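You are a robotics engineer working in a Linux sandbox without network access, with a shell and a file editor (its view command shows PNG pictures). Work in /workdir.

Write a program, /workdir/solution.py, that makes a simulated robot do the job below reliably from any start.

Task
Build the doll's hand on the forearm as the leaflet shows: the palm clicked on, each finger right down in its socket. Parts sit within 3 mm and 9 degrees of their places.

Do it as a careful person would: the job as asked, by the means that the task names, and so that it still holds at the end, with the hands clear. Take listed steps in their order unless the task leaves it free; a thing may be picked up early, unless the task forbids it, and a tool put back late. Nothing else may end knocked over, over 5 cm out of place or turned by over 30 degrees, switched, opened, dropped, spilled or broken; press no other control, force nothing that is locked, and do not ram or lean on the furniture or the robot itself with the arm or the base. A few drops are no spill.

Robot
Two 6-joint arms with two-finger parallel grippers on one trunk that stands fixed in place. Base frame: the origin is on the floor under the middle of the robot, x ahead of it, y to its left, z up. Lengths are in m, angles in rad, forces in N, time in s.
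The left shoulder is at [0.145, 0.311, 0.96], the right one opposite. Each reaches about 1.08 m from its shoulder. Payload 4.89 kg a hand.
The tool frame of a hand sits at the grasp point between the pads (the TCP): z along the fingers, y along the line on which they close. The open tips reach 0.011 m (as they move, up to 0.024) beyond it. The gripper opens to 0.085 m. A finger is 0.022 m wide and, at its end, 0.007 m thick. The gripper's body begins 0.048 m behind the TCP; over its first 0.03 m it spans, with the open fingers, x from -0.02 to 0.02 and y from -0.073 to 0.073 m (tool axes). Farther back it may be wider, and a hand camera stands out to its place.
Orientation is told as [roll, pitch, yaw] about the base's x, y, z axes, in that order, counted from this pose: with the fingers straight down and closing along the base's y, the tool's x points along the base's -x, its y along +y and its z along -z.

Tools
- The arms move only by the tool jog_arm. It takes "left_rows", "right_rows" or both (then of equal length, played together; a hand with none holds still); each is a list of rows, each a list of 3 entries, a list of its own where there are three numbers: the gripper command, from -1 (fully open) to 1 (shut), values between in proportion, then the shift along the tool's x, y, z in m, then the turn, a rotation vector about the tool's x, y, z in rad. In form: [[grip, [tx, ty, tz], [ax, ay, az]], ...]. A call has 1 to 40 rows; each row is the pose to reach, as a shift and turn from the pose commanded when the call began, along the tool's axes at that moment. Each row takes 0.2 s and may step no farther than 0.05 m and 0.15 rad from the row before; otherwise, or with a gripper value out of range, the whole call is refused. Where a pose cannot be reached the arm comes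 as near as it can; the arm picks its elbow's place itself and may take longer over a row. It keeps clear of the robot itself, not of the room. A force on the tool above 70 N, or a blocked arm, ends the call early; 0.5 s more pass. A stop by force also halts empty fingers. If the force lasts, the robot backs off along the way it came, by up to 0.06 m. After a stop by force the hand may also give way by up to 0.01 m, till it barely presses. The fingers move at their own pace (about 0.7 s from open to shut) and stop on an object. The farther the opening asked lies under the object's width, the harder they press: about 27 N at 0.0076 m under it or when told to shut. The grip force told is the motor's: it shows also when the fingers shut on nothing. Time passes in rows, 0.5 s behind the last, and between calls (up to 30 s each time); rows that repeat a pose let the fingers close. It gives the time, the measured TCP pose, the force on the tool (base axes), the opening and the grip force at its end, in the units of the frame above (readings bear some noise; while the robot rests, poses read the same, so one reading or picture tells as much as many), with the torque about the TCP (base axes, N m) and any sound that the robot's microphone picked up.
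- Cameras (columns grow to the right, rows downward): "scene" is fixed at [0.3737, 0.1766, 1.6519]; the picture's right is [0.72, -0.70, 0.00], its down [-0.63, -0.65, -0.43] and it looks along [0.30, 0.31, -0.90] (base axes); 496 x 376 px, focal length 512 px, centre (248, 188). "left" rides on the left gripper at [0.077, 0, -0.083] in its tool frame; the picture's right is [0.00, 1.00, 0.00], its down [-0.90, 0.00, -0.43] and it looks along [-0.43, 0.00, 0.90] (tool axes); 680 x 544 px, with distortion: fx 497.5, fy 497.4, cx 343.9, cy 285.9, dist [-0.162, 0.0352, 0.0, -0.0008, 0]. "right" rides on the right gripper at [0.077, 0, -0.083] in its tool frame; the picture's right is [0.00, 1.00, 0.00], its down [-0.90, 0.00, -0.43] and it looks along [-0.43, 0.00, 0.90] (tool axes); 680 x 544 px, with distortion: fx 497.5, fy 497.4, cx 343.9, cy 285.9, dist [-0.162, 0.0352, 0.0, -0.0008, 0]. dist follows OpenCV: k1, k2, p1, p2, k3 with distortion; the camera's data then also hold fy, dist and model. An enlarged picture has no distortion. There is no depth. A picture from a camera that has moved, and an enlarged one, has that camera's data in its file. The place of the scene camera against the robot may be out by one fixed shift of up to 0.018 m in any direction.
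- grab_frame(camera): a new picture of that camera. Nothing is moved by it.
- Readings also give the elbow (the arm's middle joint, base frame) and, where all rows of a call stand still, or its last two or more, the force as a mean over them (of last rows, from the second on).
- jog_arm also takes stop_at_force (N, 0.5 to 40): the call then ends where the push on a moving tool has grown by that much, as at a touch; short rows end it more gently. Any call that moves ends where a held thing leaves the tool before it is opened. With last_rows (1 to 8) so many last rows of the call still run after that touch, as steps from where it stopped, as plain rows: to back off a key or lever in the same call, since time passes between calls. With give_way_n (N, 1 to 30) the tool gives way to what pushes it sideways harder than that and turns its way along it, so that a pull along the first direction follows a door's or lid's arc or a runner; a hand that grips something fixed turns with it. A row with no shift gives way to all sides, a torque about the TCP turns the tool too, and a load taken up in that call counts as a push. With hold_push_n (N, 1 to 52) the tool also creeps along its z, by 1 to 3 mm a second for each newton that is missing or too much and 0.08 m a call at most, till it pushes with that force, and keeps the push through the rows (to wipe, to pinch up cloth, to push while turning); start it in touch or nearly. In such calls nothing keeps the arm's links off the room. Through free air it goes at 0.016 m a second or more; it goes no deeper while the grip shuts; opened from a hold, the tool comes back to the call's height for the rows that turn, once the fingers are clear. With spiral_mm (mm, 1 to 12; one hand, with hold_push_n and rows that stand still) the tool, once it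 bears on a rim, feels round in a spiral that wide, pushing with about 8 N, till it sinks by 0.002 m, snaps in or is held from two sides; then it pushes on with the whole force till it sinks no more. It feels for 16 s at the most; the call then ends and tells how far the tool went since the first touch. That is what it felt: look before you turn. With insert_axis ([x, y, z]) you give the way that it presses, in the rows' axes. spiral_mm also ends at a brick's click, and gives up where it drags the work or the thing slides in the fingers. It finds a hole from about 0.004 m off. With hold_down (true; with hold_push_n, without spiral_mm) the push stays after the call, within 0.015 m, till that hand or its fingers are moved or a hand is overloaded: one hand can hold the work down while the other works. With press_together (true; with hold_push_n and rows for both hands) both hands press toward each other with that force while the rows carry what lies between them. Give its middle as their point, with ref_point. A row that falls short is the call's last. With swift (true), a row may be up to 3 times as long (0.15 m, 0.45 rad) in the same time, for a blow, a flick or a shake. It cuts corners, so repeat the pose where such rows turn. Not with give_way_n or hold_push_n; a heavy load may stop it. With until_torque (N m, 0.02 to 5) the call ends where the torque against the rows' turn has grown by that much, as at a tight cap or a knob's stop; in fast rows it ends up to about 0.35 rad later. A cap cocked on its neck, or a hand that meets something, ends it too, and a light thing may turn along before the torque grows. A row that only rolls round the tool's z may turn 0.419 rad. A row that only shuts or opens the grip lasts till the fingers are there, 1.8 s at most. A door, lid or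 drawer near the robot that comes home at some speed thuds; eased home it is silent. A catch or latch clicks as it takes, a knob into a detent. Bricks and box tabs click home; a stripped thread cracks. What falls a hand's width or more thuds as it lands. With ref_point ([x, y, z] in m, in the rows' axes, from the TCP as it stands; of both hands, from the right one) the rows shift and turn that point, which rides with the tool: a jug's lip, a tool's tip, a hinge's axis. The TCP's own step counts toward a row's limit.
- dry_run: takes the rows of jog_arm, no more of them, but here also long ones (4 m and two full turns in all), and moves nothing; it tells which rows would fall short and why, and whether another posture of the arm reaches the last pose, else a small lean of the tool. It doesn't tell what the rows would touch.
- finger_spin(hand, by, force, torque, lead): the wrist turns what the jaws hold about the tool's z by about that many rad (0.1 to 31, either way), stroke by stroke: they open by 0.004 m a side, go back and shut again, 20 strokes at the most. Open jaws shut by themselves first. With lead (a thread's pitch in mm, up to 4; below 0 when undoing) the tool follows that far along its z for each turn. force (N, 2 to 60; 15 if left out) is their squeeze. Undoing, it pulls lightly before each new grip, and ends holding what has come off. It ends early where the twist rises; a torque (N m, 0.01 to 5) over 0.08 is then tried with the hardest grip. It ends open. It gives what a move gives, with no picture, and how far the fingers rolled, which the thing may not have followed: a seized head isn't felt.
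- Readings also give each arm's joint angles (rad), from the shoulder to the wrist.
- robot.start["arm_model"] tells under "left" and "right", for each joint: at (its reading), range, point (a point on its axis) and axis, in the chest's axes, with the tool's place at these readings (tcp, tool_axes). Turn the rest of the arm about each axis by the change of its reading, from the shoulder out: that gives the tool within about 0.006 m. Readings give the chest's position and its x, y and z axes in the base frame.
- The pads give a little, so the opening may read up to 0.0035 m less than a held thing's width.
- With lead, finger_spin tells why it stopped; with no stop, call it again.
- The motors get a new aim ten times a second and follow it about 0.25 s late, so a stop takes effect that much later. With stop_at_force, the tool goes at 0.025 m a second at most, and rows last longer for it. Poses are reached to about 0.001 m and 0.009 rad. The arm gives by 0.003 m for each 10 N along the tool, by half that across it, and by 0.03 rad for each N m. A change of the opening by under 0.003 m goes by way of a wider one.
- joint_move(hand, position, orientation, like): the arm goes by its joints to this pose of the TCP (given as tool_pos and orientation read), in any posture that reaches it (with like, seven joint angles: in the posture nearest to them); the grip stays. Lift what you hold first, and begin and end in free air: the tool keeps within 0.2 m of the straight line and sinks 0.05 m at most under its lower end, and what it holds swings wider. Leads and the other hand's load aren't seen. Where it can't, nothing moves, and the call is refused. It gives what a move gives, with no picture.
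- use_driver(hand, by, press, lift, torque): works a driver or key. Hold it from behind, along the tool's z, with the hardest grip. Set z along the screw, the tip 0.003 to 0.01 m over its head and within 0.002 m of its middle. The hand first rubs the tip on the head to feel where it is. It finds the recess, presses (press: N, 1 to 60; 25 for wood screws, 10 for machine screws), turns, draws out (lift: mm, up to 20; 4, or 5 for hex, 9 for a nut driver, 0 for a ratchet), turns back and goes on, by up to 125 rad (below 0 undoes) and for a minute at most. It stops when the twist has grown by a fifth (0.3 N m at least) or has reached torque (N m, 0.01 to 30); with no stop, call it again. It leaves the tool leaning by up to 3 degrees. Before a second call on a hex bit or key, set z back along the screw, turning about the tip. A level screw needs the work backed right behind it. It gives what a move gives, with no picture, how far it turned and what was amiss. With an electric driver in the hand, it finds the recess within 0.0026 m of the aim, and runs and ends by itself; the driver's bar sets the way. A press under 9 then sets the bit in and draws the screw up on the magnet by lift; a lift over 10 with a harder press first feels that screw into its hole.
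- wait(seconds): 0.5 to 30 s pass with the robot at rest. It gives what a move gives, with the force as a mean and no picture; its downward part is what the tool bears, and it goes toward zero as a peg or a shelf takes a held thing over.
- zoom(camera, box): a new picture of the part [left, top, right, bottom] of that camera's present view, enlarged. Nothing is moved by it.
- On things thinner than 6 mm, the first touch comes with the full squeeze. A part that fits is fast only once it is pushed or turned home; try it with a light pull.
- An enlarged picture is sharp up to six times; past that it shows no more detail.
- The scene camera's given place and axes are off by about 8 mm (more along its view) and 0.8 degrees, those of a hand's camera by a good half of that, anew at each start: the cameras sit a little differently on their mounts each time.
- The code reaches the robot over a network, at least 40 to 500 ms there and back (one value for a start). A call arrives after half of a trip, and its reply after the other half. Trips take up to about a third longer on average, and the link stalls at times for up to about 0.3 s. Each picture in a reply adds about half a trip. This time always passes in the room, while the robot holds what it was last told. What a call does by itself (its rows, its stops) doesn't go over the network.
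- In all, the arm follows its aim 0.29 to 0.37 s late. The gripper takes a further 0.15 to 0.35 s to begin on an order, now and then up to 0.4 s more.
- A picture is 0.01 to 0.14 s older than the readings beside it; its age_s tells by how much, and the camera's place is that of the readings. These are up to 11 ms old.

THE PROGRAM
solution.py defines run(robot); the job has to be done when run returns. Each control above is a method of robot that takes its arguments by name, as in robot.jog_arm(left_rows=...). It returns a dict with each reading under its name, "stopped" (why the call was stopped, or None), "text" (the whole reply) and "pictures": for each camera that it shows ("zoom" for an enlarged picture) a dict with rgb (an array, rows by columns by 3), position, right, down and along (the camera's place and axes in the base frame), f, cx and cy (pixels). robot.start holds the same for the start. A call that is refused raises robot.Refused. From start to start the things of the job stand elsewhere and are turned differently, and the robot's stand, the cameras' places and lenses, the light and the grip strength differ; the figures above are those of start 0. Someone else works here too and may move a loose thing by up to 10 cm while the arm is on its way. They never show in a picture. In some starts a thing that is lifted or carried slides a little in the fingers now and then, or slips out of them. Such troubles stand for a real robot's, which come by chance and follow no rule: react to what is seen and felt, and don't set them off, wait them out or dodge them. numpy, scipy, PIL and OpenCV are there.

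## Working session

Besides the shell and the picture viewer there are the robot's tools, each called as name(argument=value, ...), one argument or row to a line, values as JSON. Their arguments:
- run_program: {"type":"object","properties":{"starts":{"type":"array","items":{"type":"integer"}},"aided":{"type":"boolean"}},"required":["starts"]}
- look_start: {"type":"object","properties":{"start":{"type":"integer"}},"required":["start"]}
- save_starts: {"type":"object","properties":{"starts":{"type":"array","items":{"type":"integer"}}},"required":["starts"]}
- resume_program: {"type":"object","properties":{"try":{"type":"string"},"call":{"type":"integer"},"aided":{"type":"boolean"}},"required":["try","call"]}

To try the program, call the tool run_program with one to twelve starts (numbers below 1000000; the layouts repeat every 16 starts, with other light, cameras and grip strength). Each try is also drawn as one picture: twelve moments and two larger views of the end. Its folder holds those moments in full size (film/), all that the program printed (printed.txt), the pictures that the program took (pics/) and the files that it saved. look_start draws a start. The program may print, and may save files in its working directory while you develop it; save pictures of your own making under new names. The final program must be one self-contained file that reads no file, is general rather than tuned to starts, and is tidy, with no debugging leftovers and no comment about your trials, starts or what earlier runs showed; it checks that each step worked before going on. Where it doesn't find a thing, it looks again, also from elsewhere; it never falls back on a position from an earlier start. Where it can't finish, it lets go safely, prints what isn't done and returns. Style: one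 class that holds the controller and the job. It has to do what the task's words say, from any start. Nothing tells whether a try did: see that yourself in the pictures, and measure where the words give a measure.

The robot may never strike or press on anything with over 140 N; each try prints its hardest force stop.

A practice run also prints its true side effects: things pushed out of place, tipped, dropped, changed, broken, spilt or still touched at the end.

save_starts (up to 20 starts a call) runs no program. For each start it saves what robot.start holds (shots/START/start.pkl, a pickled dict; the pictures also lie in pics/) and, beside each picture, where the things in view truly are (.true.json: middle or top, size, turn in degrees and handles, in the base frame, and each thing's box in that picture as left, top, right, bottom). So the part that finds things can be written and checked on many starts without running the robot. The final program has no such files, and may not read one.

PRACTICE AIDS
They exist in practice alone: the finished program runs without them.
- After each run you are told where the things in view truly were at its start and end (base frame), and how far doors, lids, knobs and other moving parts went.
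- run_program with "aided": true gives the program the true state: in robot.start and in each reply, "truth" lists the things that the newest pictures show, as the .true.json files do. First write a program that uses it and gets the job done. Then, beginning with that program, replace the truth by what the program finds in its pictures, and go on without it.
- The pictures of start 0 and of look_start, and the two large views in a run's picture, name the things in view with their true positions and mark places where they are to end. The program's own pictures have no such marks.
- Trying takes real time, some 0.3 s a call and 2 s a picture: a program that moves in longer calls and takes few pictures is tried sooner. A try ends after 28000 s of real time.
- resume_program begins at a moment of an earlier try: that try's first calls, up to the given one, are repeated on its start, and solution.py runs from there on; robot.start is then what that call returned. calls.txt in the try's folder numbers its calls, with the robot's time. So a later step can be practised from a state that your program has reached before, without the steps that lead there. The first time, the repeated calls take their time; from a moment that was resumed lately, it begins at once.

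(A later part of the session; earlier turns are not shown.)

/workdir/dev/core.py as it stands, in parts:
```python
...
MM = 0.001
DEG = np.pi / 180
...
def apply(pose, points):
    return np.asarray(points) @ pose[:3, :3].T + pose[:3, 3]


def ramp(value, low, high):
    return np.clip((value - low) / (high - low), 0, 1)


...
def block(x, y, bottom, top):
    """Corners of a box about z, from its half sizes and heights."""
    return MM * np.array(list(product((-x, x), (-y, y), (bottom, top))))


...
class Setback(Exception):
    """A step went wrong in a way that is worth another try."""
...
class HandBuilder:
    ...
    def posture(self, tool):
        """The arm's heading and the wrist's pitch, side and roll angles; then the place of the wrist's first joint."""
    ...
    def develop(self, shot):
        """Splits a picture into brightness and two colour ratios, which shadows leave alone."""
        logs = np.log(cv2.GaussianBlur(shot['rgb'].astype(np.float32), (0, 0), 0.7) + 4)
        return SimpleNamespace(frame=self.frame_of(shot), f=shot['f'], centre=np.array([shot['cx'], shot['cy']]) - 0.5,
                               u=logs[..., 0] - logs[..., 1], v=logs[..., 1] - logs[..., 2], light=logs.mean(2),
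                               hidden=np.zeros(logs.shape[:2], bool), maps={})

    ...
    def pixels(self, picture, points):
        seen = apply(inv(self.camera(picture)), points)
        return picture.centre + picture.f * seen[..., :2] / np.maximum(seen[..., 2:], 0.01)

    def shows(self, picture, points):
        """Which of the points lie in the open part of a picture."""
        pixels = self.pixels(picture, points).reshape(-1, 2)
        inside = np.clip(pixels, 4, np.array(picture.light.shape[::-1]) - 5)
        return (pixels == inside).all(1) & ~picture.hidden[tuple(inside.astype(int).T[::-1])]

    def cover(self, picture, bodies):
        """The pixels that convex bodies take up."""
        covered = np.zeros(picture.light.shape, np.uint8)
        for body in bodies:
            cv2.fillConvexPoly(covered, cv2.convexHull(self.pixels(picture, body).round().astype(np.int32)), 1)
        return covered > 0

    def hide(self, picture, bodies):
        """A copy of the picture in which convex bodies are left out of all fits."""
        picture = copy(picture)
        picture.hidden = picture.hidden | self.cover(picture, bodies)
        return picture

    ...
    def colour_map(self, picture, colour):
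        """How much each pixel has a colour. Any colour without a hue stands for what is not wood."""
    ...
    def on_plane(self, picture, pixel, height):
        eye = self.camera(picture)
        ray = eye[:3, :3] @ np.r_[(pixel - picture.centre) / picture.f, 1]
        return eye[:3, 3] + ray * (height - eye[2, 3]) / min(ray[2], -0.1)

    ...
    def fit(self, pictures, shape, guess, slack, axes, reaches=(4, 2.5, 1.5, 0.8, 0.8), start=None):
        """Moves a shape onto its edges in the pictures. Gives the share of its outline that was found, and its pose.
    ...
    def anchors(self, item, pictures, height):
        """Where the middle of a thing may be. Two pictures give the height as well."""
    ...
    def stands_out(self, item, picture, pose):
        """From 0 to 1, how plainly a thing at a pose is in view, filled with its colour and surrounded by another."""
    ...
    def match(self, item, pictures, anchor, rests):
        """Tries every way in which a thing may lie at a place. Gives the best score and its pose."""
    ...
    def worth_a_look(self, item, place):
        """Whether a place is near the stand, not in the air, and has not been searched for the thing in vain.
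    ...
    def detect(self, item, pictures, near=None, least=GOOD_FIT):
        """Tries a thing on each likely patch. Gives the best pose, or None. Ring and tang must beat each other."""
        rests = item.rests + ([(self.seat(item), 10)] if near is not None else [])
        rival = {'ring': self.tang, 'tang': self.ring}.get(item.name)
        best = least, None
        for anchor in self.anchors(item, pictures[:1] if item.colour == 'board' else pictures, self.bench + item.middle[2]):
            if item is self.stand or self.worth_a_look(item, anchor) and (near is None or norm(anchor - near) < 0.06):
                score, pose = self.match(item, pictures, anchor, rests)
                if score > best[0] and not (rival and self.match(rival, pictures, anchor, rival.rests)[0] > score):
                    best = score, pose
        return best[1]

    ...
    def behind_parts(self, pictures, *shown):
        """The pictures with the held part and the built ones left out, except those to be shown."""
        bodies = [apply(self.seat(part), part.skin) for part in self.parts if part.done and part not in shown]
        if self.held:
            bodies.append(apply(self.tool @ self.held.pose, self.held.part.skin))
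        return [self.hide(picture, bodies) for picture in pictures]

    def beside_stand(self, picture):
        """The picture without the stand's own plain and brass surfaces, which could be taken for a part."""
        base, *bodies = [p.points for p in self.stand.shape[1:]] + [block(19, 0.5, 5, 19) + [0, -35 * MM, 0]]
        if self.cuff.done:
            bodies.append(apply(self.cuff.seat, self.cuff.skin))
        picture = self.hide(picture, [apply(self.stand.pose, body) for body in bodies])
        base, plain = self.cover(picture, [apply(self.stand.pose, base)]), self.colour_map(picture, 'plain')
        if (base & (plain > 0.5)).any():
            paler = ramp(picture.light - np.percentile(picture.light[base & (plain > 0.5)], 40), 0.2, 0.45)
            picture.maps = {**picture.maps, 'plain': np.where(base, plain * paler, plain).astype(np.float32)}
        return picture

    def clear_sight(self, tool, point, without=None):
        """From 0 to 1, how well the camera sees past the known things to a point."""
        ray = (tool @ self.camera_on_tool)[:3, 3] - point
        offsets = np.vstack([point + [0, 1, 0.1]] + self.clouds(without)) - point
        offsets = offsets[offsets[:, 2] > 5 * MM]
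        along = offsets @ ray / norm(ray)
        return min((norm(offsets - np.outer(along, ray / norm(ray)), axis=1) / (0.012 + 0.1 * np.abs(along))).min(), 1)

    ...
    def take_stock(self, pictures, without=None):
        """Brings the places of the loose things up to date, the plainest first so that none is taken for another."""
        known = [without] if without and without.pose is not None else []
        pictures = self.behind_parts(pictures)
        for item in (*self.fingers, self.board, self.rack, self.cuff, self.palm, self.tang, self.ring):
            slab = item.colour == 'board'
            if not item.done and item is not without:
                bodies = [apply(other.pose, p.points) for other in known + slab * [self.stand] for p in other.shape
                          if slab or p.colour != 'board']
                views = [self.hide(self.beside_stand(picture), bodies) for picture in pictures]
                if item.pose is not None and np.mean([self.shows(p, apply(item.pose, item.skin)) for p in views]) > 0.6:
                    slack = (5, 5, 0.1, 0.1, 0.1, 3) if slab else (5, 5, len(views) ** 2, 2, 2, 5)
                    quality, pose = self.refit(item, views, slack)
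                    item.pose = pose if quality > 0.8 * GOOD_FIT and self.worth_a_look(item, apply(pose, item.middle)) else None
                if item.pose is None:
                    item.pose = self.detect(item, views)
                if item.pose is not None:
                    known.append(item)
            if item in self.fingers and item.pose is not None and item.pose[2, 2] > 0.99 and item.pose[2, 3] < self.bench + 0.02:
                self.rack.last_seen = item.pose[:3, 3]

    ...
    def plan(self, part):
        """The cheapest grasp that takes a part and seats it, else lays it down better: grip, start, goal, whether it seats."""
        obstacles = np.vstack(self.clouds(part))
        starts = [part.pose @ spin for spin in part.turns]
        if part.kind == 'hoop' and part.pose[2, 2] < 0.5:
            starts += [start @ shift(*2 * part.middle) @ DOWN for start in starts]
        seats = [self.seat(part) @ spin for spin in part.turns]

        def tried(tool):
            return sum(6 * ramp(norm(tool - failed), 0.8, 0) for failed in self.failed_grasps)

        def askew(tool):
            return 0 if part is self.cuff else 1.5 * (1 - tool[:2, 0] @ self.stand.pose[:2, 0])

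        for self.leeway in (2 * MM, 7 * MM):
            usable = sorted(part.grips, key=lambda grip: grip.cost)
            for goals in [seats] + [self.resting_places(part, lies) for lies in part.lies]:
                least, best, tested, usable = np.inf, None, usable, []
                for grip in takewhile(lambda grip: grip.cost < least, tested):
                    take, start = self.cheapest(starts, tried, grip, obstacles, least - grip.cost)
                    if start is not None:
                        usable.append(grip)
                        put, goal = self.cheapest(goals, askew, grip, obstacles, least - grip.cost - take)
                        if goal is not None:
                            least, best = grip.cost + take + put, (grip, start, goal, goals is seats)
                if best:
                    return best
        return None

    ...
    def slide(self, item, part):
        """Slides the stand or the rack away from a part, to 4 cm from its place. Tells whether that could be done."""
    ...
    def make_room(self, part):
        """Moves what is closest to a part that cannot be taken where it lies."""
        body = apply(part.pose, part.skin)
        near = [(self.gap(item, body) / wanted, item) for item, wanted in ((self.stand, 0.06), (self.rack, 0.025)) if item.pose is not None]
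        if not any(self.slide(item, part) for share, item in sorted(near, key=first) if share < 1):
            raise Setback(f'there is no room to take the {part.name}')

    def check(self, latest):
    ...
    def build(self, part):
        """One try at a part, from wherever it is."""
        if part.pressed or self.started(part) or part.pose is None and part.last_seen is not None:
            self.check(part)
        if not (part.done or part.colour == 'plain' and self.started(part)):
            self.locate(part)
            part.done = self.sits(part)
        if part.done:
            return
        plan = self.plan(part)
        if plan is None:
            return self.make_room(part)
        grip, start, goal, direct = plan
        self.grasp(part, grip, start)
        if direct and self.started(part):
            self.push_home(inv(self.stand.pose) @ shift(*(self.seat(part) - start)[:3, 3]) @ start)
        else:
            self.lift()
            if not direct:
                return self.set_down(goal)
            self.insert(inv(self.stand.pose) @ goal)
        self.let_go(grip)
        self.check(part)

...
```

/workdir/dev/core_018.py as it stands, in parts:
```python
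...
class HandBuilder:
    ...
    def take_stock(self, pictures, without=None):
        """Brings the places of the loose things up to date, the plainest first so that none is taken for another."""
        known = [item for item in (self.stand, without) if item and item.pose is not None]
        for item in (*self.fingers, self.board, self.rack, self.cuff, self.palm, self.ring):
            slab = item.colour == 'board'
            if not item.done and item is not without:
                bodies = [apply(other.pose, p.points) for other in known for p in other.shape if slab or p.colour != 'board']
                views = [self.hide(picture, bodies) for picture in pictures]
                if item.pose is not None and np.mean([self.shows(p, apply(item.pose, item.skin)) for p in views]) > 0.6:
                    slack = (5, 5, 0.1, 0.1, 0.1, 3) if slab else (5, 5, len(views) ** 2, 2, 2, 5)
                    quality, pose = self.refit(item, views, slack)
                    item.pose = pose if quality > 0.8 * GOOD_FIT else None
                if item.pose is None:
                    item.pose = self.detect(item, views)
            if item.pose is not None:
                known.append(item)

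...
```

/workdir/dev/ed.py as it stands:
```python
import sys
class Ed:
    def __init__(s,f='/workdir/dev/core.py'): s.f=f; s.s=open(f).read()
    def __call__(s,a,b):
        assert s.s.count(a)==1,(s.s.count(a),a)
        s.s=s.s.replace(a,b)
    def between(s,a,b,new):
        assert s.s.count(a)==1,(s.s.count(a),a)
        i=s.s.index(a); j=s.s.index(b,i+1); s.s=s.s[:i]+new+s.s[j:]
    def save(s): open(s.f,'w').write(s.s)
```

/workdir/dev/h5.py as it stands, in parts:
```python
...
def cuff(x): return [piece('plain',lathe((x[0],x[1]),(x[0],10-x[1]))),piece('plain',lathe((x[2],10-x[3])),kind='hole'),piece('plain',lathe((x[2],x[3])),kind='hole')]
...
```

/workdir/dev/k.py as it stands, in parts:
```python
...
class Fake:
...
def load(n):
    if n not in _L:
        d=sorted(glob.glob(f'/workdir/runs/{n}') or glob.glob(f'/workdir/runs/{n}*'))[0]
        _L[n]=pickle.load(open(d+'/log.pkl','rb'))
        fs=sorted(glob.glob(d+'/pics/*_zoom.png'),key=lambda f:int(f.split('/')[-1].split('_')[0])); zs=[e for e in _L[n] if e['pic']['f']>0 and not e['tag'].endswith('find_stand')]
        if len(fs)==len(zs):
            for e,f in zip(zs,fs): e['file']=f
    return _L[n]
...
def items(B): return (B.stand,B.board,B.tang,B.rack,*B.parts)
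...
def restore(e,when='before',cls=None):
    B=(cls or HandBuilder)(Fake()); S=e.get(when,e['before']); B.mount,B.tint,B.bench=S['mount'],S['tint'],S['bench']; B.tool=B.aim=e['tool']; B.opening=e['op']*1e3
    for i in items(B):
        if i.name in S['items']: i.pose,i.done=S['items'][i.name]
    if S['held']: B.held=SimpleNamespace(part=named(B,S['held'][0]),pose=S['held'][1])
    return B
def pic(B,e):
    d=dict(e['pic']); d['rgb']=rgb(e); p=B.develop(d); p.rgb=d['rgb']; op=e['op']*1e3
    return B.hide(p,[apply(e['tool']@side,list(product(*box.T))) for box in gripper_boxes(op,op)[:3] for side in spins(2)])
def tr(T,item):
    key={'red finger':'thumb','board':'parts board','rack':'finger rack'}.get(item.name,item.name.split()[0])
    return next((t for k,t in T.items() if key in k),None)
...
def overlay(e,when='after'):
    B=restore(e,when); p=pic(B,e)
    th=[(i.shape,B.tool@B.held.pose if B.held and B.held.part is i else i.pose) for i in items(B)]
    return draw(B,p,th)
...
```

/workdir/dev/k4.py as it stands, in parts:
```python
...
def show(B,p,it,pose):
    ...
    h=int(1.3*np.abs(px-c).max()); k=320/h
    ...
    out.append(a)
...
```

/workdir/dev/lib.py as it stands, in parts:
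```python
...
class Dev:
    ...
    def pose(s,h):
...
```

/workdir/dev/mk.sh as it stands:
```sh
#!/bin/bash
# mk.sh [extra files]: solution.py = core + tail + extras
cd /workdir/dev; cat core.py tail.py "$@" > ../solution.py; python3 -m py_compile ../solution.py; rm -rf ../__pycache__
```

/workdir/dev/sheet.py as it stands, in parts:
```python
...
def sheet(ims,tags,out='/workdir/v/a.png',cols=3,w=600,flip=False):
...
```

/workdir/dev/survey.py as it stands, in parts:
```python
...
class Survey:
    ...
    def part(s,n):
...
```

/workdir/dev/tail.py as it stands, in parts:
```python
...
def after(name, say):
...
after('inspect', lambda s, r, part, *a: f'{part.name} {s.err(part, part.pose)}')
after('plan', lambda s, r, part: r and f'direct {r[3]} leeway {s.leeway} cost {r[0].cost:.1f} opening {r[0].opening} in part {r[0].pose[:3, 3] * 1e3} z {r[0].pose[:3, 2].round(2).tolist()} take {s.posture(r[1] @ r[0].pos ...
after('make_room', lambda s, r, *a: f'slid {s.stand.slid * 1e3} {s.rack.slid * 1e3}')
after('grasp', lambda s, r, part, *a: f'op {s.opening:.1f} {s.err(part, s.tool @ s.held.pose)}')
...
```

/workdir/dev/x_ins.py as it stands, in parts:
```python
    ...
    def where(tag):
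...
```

View /workdir/v/a.png

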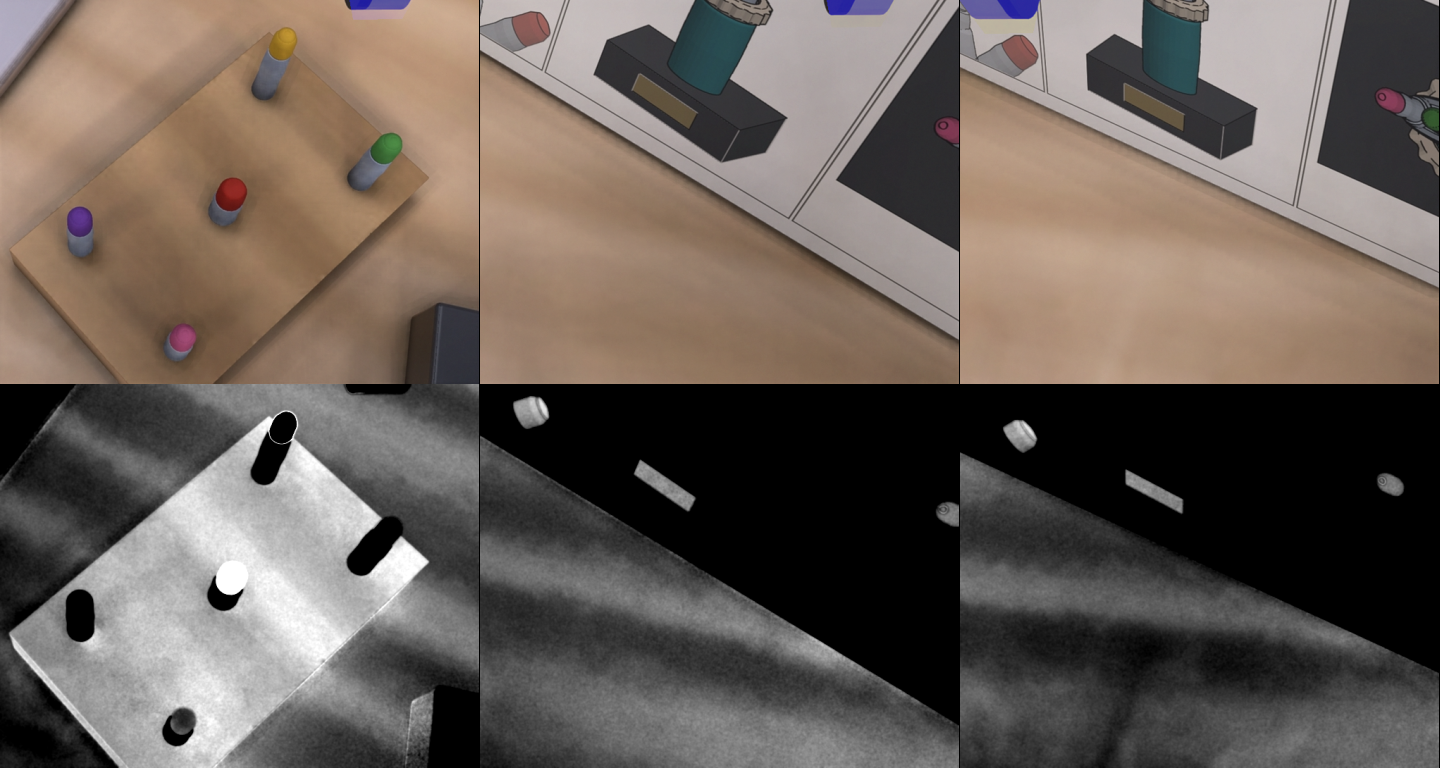

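```bash
cd /workdir/dev; grep -n "cuff\|inspect \[" ../runs/024_start6/dbg.txt | cut -c1-170 | tail -8; python3 - <<'E'
from k import *
L=load('024_start6')
B=restore(L[-1]); P=[B.beside_stand(pic(B,e)) for e in L[-2:]]
c=L[-1]['after']['items']['cuff'][0]; print(c, inv(B.stand.pose)@c[:,3])
for a in B.anchors(B.cuff,P,B.bench+0.005): 
    s,p=B.match(B.cuff,P,a,B.cuff.rests); print(a*1e3,s,B.worth_a_look(B.cuff,a), p is not None and [(round(B.fit([q],B.cuff.shape,p,[.01]*6,p,[1.5])[0],2),round(B.stands_out(B.cuff,q,p),2)) for q in P])
sheet([overlay(e) for e in (L[-5],L[-2],L[-1])],['']*3,cols=3,w=480,flip=True)
E
```

```text
63:        cuff: [214.7 133.5   8.1] tilt 55 yaw -9 (true 24 114 age 0)
76:        cuff: [214.7 133.5   8.1] tilt 55 yaw -9 (true 24 114 age 0)
83:  inspect [1.1s] red finger [ 1.   0.4 -0.6] tilt 0 yaw 36 (true 0 -111 age 0)
101:        cuff: [216.3 136.8   8.2] tilt 56 yaw -8 (true 24 114 age 0)
114:        cuff: [216.3 136.8   8.2] tilt 56 yaw -8 (true 24 114 age 0)
121:  inspect [0.9s] red finger [ 0.4  0.3 -0.7] tilt 0 yaw 41 (true 0 -114 age 0)
128:        cuff: [237.9 164.2   7.2] tilt 78 yaw -40 (true 24 114 age 0)
135:  inspect [0.7s] cuff [237.9 164.2   9.5] tilt 78 yaw -24 (true 24 114 age 0)
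[[ 0.19  0.41  0.89  0.84]
 [-0.09  0.91 -0.4   0.38]
 [-0.98  0.    0.21  0.75]
 [ 0.    0.    0.    1.  ]] [0.03 0.18 0.02 1.  ]
[863.94 412.09 766.31] 0.22820355617683472 True [(0.31, np.float64(0.75)), (0.26, np.float64(0.65))]
[836.52 406.69 807.8 ] 0.2615613813797884 False [(0.31, np.float64(0.81)), (0.14, np.float64(0.05))]
[845.96 371.46 757.68] 0.5009917919207507 True [(0.42, np.float64(0.34)), (0.56, np.float64(1.0))]
[788.44 340.61 902.93] 0.2177717717857489 False [(0.05, np.float64(0.0)), (0.54, np.float64(0.47))]
[781.36 344.07 911.76] 0.07097676211936575 False [(0.1, np.float64(0.0)), (0.32, np.float64(0.31))]
[815.   366.72 852.39] 0.10532467705058429 False [(0.11, np.float64(0.33)), (0.34, np.float64(0.39))]
[802.   368.45 870.62] 0.2306013916655548 False [(0.37, np.float64(0.63)), (0.08, np.float64(0.0))]
[831.1  377.89 745.82] 0.5854008048483067 True [(0.54, np.float64(1.0)), (0.6, np.float64(0.88))]
[830.7  380.45 826.74] 0.2277244862025705 False [(0.37, np.float64(0.72)), (0.25, np.float64(0.0))]
[813.52 380.47 851.38] 0.39752520254152 False [(0.43, np.float64(1.0)), (0.05, np.float64(0.0))]
```

View /workdir/v/a.png

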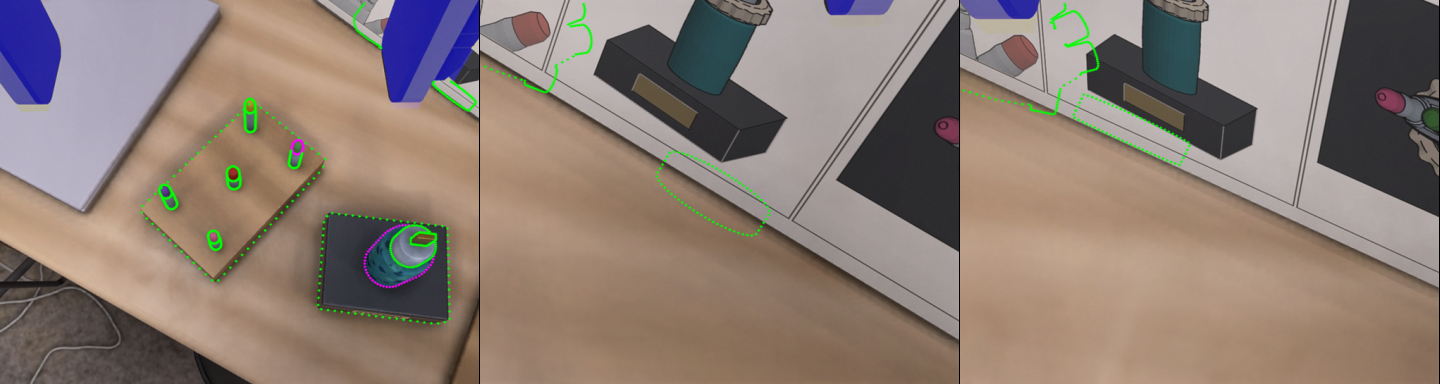

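```bash
cd /workdir/dev; python3 - <<'E'
from ed import Ed
e=Ed()
e.between("    def beside_stand(self, picture):","    def clear_sight(",'''    def on_bench(self, picture):
        """The picture for finding loose parts: without the stand, and with large things that are not wood marked as clutter."""
        base, *bodies = [p.points for p in self.stand.shape[1:]] + [block(19, 0.5, 5, 19) + [0, -35 * MM, 0]]
        if self.cuff.done:
            bodies.append(apply(self.cuff.seat, self.cuff.skin))
        picture = self.hide(picture, [apply(self.stand.pose, body) for body in bodies])
        base, plain = self.cover(picture, [apply(self.stand.pose, base)]), self.colour_map(picture, 'plain')
        if (base & (plain > 0.5)).any():
            paler = ramp(picture.light - np.percentile(picture.light[base & (plain > 0.5)], 40), 0.2, 0.45)
            plain = np.where(base, plain * paler, plain).astype(np.float32)
        size = 0.04 * picture.f / norm(self.on_plane(picture, picture.centre, self.bench) - picture.frame[:3, 3])
        foreign = cv2.blur(np.maximum(plain, self.colour_map(picture, 'teal')) * ~base, (int(size),) * 2) > 0.5
        core = cv2.distanceTransform(foreign.astype(np.uint8), cv2.DIST_L2, 3) > size
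        picture.clutter = cv2.distanceTransform((~core).astype(np.uint8), cv2.DIST_L2, 3) < 1.1 * size
        picture.maps = {**picture.maps, 'plain': plain * ~picture.clutter}
        return picture

    def in_clutter(self, picture, item, pose):
        body = apply(pose, item.skin)
        pixel = self.pixels(picture, np.r_[body[:, :2].mean(0), body[:, 2].min()]).astype(int)[::-1]
        return picture.clutter[tuple(np.clip(pixel, 0, np.array(picture.clutter.shape) - 1))]

''')
e.s=e.s.replace('beside_stand','on_bench')
e("hidden=np.zeros(logs.shape[:2], bool), maps={})","hidden=np.zeros(logs.shape[:2], bool), clutter=np.zeros(logs.shape[:2], bool), maps={})")
e("""                if score > best[0] and not (rival and self.match(rival, pictures, anchor, rival.rests)[0] > score):
""","""                if (score > best[0] and not all(self.in_clutter(picture, item, pose) for picture in pictures)
                        and not (rival and self.match(rival, pictures, anchor, rival.rests)[0] > score)):
""")
e("        pictures = self.behind_parts(pictures)\n        for item in (*self.fingers","        pictures = [self.on_bench(picture) for picture in self.behind_parts(pictures)]\n        for item in (*self.fingers")
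e("views = [self.hide(self.on_bench(picture), bodies) for picture in pictures]","views = [self.hide(picture, bodies) for picture in pictures]")
e("""        if plan is None:
            return self.make_room(part)
        grip, start, goal, direct = plan
""","""        if (plan is None or plan.awkward) and self.make_room(part):
            return
        if plan is None:
            raise Setback(f'there is no room to take the {part.name}')
        grip, start, goal, direct = plan.grip, plan.start, plan.goal, plan.direct
""")
e("least, best = grip.cost + take + put, (grip, start, goal, goals is seats)","""least = grip.cost + take + put
                            best = SimpleNamespace(grip=grip, start=start, goal=goal, direct=goals is seats,
                                                   awkward=take > 2.5 or self.leeway > 2 * MM)""")
e("""        if not any(self.slide(item, part) for share, item in sorted(near, key=first) if share < 1):
            raise Setback(f'there is no room to take the {part.name}')
""","""        return any(self.slide(item, part) for share, item in sorted(near, key=first) if share < 1)
""")
e('"""Moves what is closest to a part that cannot be taken where it lies."""','"""Moves what is closest to a part that is hard to take where it lies. Tells whether anything was moved."""')
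e("((self.stand, 0.06), (self.rack, 0.025))","((self.stand, 0.05), (self.rack, 0.025))")
e.save()
e=Ed('tail.py'); e.between("after('plan'","after('make_room'","after('plan', lambda s, r, part: r and f'direct {r.direct} awk {r.awkward} leeway {s.leeway} cost {r.grip.cost:.1f} opening {r.grip.opening} in part {r.grip.pose[:3, 3] * 1e3} z {r.grip.pose[:3, 2].round(2).tolist()} take {s.posture(r.start @ r.grip.pose)[0] / DEG} put {s.posture(r.goal @ r.grip.pose)[0] / DEG}')\n"); e.save()
E
cat > m1.py <<'E'
from k import *
# how often do true loose parts fall in the clutter mask?
S=[]; n=0; bad=[]; show=[]
for d in sorted(glob.glob('/workdir/runs/018_start*')+glob.glob('/workdir/runs/019_start3[235]')+glob.glob('/workdir/runs/024*')):
    name=d.split('/')[-1]
    for i,e in enumerate(load(name)):
        if not re.search('locate|grasp',e['tag']): continue
        B=restore(e,'after'); p=B.on_bench(pic(B,e))
        if '024' in name and i>21: show.append((name,i,p))
        for it in B.parts:
            t=tr(e['T'],it)
            if it.pose is None or it.done or t is None or norm(apply(it.pose,it.skin).mean(0)-t['centre'])>0.02: continue
            pts=apply(it.pose,it.skin); ok=B.shows(p,pts)
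            if ok.mean()<0.6: continue
            n+=1; share=p.clutter[tuple(B.pixels(p,pts[ok]).astype(int).T[::-1])].mean()
            if share>0.25 or B.in_clutter(p,it,it.pose):
                bad.append((name[4:],i,it.name.split()[0],round(float(share),2),bool(B.in_clutter(p,it,it.pose))))
                if len(show)<12 and (not show or show[-1][0]!=name): show.append((name,i,p))
    _L=sys.modules['k']._L; _L.clear()
print(n,len(bad),bad[:30])
def v(p): im=np.clip(p.rgb*1.3,0,255).astype(np.uint8); im[p.clutter,0]=220; return im
sheet([v(p) for _,_,p in show],[f'{a}:{b}' for a,b,_ in show],cols=4,w=360,flip=True)
E
python3 m1.py
```

```text
Still running in the background as job /tmp/bash_jobs.1000/ef4ab9086e89 (pid 4340).
```

View /workdir/v/a.png

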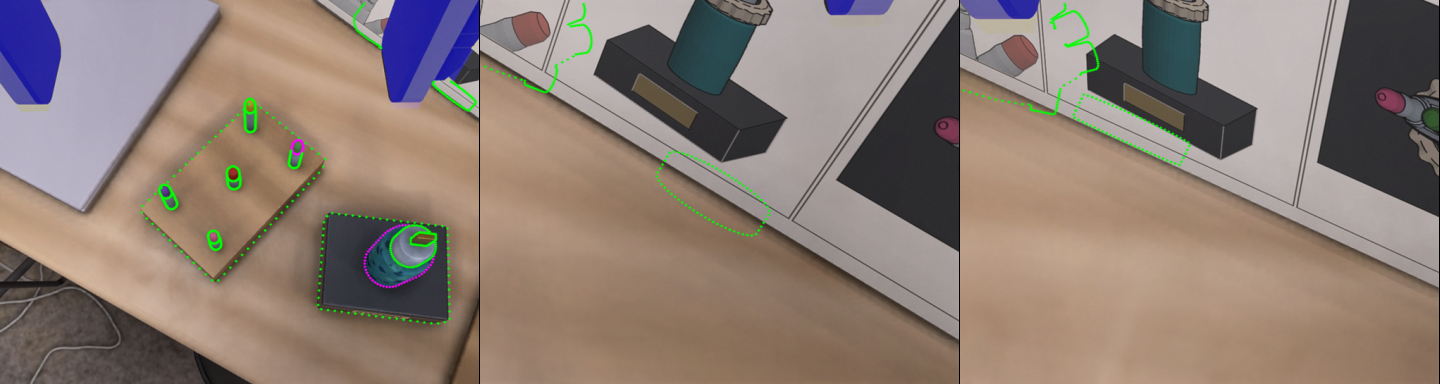

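```bash
kill -- -$(cat /tmp/bash_jobs.1000/ef4ab9086e89/pid); cd /workdir/dev; python3 - <<'E'
from ed import Ed
e=Ed('k.py')
e("    B=(cls or HandBuilder)(Fake()); S=","    B=fresh(cls or HandBuilder); S=")
e("def restore(","""_B={}
def fresh(cls=HandBuilder):
    if cls not in _B: _B[cls]=cls(Fake())
    B=copy(_B[cls]); m={id(i):copy(i) for i in items(B)}
    for k,v in list(vars(B).items()):
        if id(v) in m: setattr(B,k,m[id(v)])
    B.parts=[m[id(i)] for i in B.parts]; B.fingers=[m[id(i)] for i in B.fingers]; B.failed_grasps=[]
    for i in m.values(): i.false_leads=[]
    return B
def restore(""")
e.save()
e=Ed('g2.py'); e("B=HandBuilder(Fake())","B=fresh()"); e("    return (f'direct {r[3]}","    r=r and (r.grip,r.start,r.goal,(r.direct,r.awkward))\n    return (f'direct {r[3]}"); e.save()
E
time timeout 500 python3 m1.py
```

```text
1043 0 []
real	0m39.308s
user	0m35.479s
sys	0m3.555s
```

View /workdir/v/a.png

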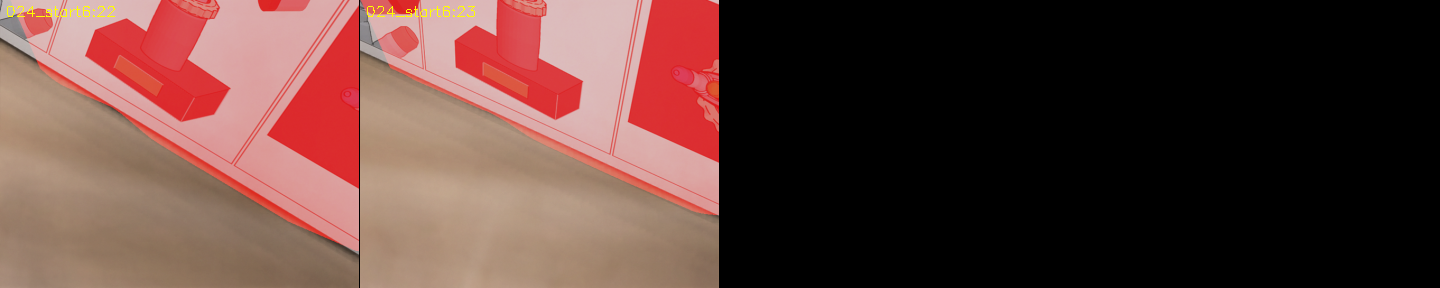

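```bash
cd /workdir/dev; ./mk.sh x_drop.py
```

```text
(no output)
```

run_program(
  starts=[32,33,34,35,41],
  aided=true,
)

```text
start 32: the program ran to its end; ended at 1191 s after 528 calls; force stops 0; side effects: none; picture: runs/025_start32/film.png
truly, at the start (base frame, m): forearm stand middle [0.681, 0.385, 0.783], turned -113.0 degrees; lace cuff middle [0.563, 0.218, 0.74], turned -9.0 degrees; purple-tipped finger middle [0.638, 0.519, 0.761], turned -98.0 degrees; pink-tipped finger middle [0.632, 0.471, 0.758], turned -98.0 degrees; red-tipped thumb middle [0.68, 0.489, 0.757], turned -98.0 degrees; yellow-tipped finger middle [0.728, 0.506, 0.764], turned -98.0 degrees; green-tipped finger middle [0.721, 0.458, 0.762], turned -98.0 degrees; gold ring middle [0.79, 0.181, 0.734], turned 141.0 degrees; doll palm middle [0.6, 0.283, 0.762], turned -69.0 degrees; finger rack middle [0.68, 0.489, 0.74], turned -98.0 degrees; small parts board middle [0.643, 0.252, 0.74], turned -99.0 degrees; closed laptop middle [0.762, 0.746, 0.738], turned -9.0 degrees
truly, at the end (base frame, m): forearm stand middle [0.652, 0.359, 0.783], turned -109.0 degrees; lace cuff middle [0.653, 0.36, 0.809], turned -80.0 degrees; purple-tipped finger middle [0.646, 0.339, 0.878], turned -8.0 degrees; pink-tipped finger middle [0.659, 0.381, 0.871], turned 89.0 degrees; red-tipped thumb middle [0.642, 0.327, 0.852], turned -87.0 degrees; yellow-tipped finger middle [0.65, 0.353, 0.885], turned -81.0 degrees; green-tipped finger middle [0.654, 0.367, 0.88], turned 178.0 degrees; gold ring middle [0.65, 0.353, 0.873], turned -120.0 degrees; doll palm middle [0.651, 0.355, 0.846], turned -108.0 degrees; small parts board middle [0.643, 0.252, 0.74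], turned -99.0 degrees; finger rack middle [0.688, 0.526, 0.74], turned -99.0 degrees; hand leaflet middle [0.979, 0.374, 0.863], turned -101.0 degrees
cuff #18 ok ; palm #84 ok .|.; pink #167 ok .|.; red #246 ok .; green #311 ok ; yellow #360 ok ; purple #409 ok .; ring #480 ok ; []
calls 528 pictures 135 t 1191 cpu 99

start 33: the program ran to its end; ended at 2603 s after 1000 calls; force stops 0; side effects: hd palm is still touched; picture: runs/025_start33/film.png
truly, at the start (base frame, m): forearm stand middle [0.621, 0.336, 0.783], turned -123.0 degrees; lace cuff middle [0.61, 0.238, 0.743], turned -104.0 degrees; purple-tipped finger middle [0.605, 0.487, 0.761], turned -99.0 degrees; pink-tipped finger middle [0.598, 0.44, 0.758], turned -99.0 degrees; red-tipped thumb middle [0.646, 0.456, 0.757], turned -99.0 degrees; yellow-tipped finger middle [0.694, 0.473, 0.764], turned -99.0 degrees; green-tipped finger middle [0.686, 0.426, 0.762], turned -99.0 degrees; gold ring middle [0.538, 0.167, 0.734], turned -43.0 degrees; doll palm middle [0.664, 0.17, 0.754], turned 159.0 degrees; small parts board middle [0.614, 0.237, 0.74], turned -104.0 degrees; finger rack middle [0.646, 0.456, 0.74], turned -99.0 degrees; closed laptop middle [0.726, 0.711, 0.738], turned -9.0 degrees
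truly, at the end (base frame, m): forearm stand middle [0.589, 0.353, 0.783], turned -121.0 degrees; lace cuff middle [0.59, 0.352, 0.809], turned 160.0 degrees; purple-tipped finger middle [0.605, 0.487, 0.761], turned -99.0 degrees; pink-tipped finger middle [0.598, 0.44, 0.758], turned -99.0 degrees; red-tipped thumb middle [0.646, 0.456, 0.757], turned -99.0 degrees; yellow-tipped finger middle [0.694, 0.473, 0.764], turned -99.0 degrees; green-tipped finger middle [0.686, 0.426, 0.762], turned -99.0 degrees; gold ring middle [0.538, 0.167, 0.734], turned -43.0 degrees; doll palm middle [0.538, 0.332, 0.898], turned -82.0 degrees; small parts board middle [0.616, 0.238, 0.74], turned -104.0 degrees; finger rack middle [0.646, 0.456, 0.74], turned -99.0 degrees; hand leaflet middle [0.95, 0.364, 0.863], turned -105.0 degrees
cuff #18 ok ; x=box)['pictures']['zoom'])
                           ~~~~~~~~~~~~~~~^^^^^^^^^^^^^^^^^^^^^^^^
  File "solution.py", line 1246, in call
    raise RuntimeError('call budget')
RuntimeError: call budget

calls 1000 pictures 453 t 2603 cpu 1012

start 34: the program ran to its end; ended at 1800 s after 663 calls; force stops 0; side effects: none; picture: runs/025_start34/film.png
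truly, at the start (base frame, m): forearm stand middle [0.662, 0.373, 0.783], turned -99.0 degrees; lace cuff middle [0.637, 0.256, 0.743], turned -104.0 degrees; purple-tipped finger middle [0.646, 0.525, 0.761], turned -103.0 degrees; pink-tipped finger middle [0.636, 0.478, 0.758], turned -103.0 degrees; red-tipped thumb middle [0.685, 0.491, 0.757], turned -103.0 degrees; yellow-tipped finger middle [0.734, 0.505, 0.764], turned -103.0 degrees; green-tipped finger middle [0.723, 0.458, 0.762], turned -103.0 degrees; gold ring middle [0.56, 0.255, 0.742], turned 32.0 degrees; doll palm middle [0.7, 0.207, 0.762], turned -165.0 degrees; finger rack middle [0.685, 0.491, 0.74], turned -103.0 degrees; small parts board middle [0.641, 0.255, 0.74], turned -104.0 degrees
truly, at the end (base frame, m): forearm stand middle [0.684, 0.343, 0.783], turned -96.0 degrees; lace cuff middle [0.684, 0.344, 0.809], turned 21.0 degrees; purple-tipped finger middle [0.682, 0.322, 0.878], turned 56.0 degrees; pink-tipped finger middle [0.686, 0.366, 0.872], turned 57.0 degrees; red-tipped thumb middle [0.681, 0.309, 0.852], turned -145.0 degrees; yellow-tipped finger middle [0.684, 0.337, 0.885], turned 69.0 degrees; green-tipped finger middle [0.729, 0.533, 0.754], turned 17.0 degrees; gold ring middle [0.684, 0.337, 0.874], turned 177.0 degrees; doll palm middle [0.684, 0.339, 0.846], turned -97.0 degrees; small parts board middle [0.641, 0.255, 0.74], turned -104.0 degrees; finger rack middle [0.695, 0.528, 0.74], turned -102.0 degrees; hand leaflet middle [1.001, 0.402, 0.863], turned -108.0 degrees
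cuff #18 ok ; palm #70 ok ; pink #116 ok .|.; red #198 ok ; green #246 FAIL [723, -43, 981] t90 something in way|something in way|something in way|LOST; yellow #441 ok gripper missed|slipped out; purple #527 ok slipped out|.|.; ring #616 ok ; []
calls 663 pictures 205 t 1799 cpu 167

start 35: the program ran to its end; ended at 1269 s after 528 calls; force stops 0; side effects: none; picture: runs/025_start35/film.png
truly, at the start (base frame, m): forearm stand middle [0.627, 0.423, 0.783], turned -100.0 degrees; lace cuff middle [0.604, 0.289, 0.743], turned -99.0 degrees; purple-tipped finger middle [0.605, 0.558, 0.761], turned -99.0 degrees; pink-tipped finger middle [0.597, 0.51, 0.758], turned -99.0 degrees; red-tipped thumb middle [0.646, 0.527, 0.757], turned -99.0 degrees; yellow-tipped finger middle [0.694, 0.544, 0.764], turned -99.0 degrees; green-tipped finger middle [0.686, 0.496, 0.762], turned -99.0 degrees; gold ring middle [0.638, 0.246, 0.742], turned 66.0 degrees; doll palm middle [0.698, 0.23, 0.754], turned 3.0 degrees; finger rack middle [0.646, 0.527, 0.74], turned -99.0 degrees; small parts board middle [0.608, 0.288, 0.74], turned -99.0 degrees; closed laptop middle [0.726, 0.782, 0.738], turned -9.0 degrees
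truly, at the end (base frame, m): forearm stand middle [0.586, 0.433, 0.783], turned -95.0 degrees; lace cuff middle [0.585, 0.434, 0.809], turned -71.0 degrees; purple-tipped finger middle [0.584, 0.412, 0.878], turned -110.0 degrees; pink-tipped finger middle [0.587, 0.456, 0.872], turned -13.0 degrees; red-tipped thumb middle [0.583, 0.4, 0.852], turned -115.0 degrees; yellow-tipped finger middle [0.585, 0.429, 0.885], turned -169.0 degrees; green-tipped finger middle [0.586, 0.442, 0.88], turned 3.0 degrees; gold ring middle [0.585, 0.428, 0.873], turned -149.0 degrees; doll palm middle [0.585, 0.429, 0.846], turned -94.0 degrees; finger rack middle [0.647, 0.528, 0.74], turned -99.0 degrees; small parts board middle [0.608, 0.288, 0.74], turned -99.0 degrees
cuff #18 ok ; palm #66 ok ; pink #111 ok .|gripper missed|.|.; red #229 ok ; green #277 ok ; yellow #323 ok .; purple #389 ok .; ring #459 ok .; []
calls 528 pictures 132 t 1269 cpu 96

start 41: the program ran to its end; ended at 2068 s after 1000 calls; force stops 0; side effects: none; picture: runs/025_start41/film.png
truly, at the start (base frame, m): forearm stand middle [0.656, 0.389, 0.783], turned -98.0 degrees; lace cuff middle [0.606, 0.262, 0.743], turned 103.0 degrees; purple-tipped finger middle [0.662, 0.523, 0.761], turned -93.0 degrees; pink-tipped finger middle [0.659, 0.475, 0.758], turned -93.0 degrees; red-tipped thumb middle [0.705, 0.496, 0.757], turned -93.0 degrees; yellow-tipped finger middle [0.752, 0.518, 0.764], turned -93.0 degrees; green-tipped finger middle [0.749, 0.47, 0.762], turned -93.0 degrees; gold ring middle [0.798, 0.171, 0.734], turned -70.0 degrees; doll palm middle [0.678, 0.205, 0.762], turned -110.0 degrees; finger rack middle [0.705, 0.496, 0.74], turned -93.0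 degrees; small parts board middle [0.643, 0.252, 0.74], turned -99.0 degrees; closed laptop middle [0.762, 0.746, 0.738], turned -9.0 degrees
truly, at the end (base frame, m): forearm stand middle [0.647, 0.344, 0.783], turned -97.0 degrees; lace cuff middle [0.647, 0.344, 0.809], turned 55.0 degrees; purple-tipped finger middle [0.662, 0.523, 0.761], turned -93.0 degrees; pink-tipped finger middle [0.644, 0.445, 0.734], turned 70.0 degrees; red-tipped thumb middle [0.665, 0.464, 0.755], turned -96.0 degrees; yellow-tipped finger middle [0.752, 0.518, 0.764], turned -93.0 degrees; green-tipped finger middle [0.726, 0.397, 0.738], turned -131.0 degrees; gold ring middle [0.798, 0.171, 0.734], turned -70.0 degrees; doll palm middle [0.687, 0.428, 0.738], turned 135.0 degrees; small parts board middle [0.644, 0.251, 0.74], turned -99.0 degrees; finger rack middle [0.706, 0.496, 0.74], turned -93.0 degrees
cuff #18 ok ; palm #66 ok .|.|gripper missed|.; pink #194 FAIL [734, -56, 980] t89 .|something in way|something in way|something in way|LOST; red #403 FAIL [665, 464, 755] t90 something in way|something in way|stand nowhere to be se|stand nowhere to be se|stand nowhere to be se|stand nowhere to be se|stand nowhere to be se|stand nowhere to be se|stand nowhere to be se|stand nowhere to be se|stand nowhere to be se|stand nowhere to be se|stand nowhere to be se|stand nowhere to be se|something in way|stand nowhere to be se|stand nowhere to be se|stand nowhere to be se|stand nowhere to be se; _arm(left_rows=[[self.grip, s[:3, 3].tolist(), rotvec(s).tolist()] for s in steps], **options)
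  File "solution.py", line 1246, in call
    raise RuntimeError('call budget')
RuntimeError: call budget

calls 1000 pictures 370 t 2067 cpu 193
```

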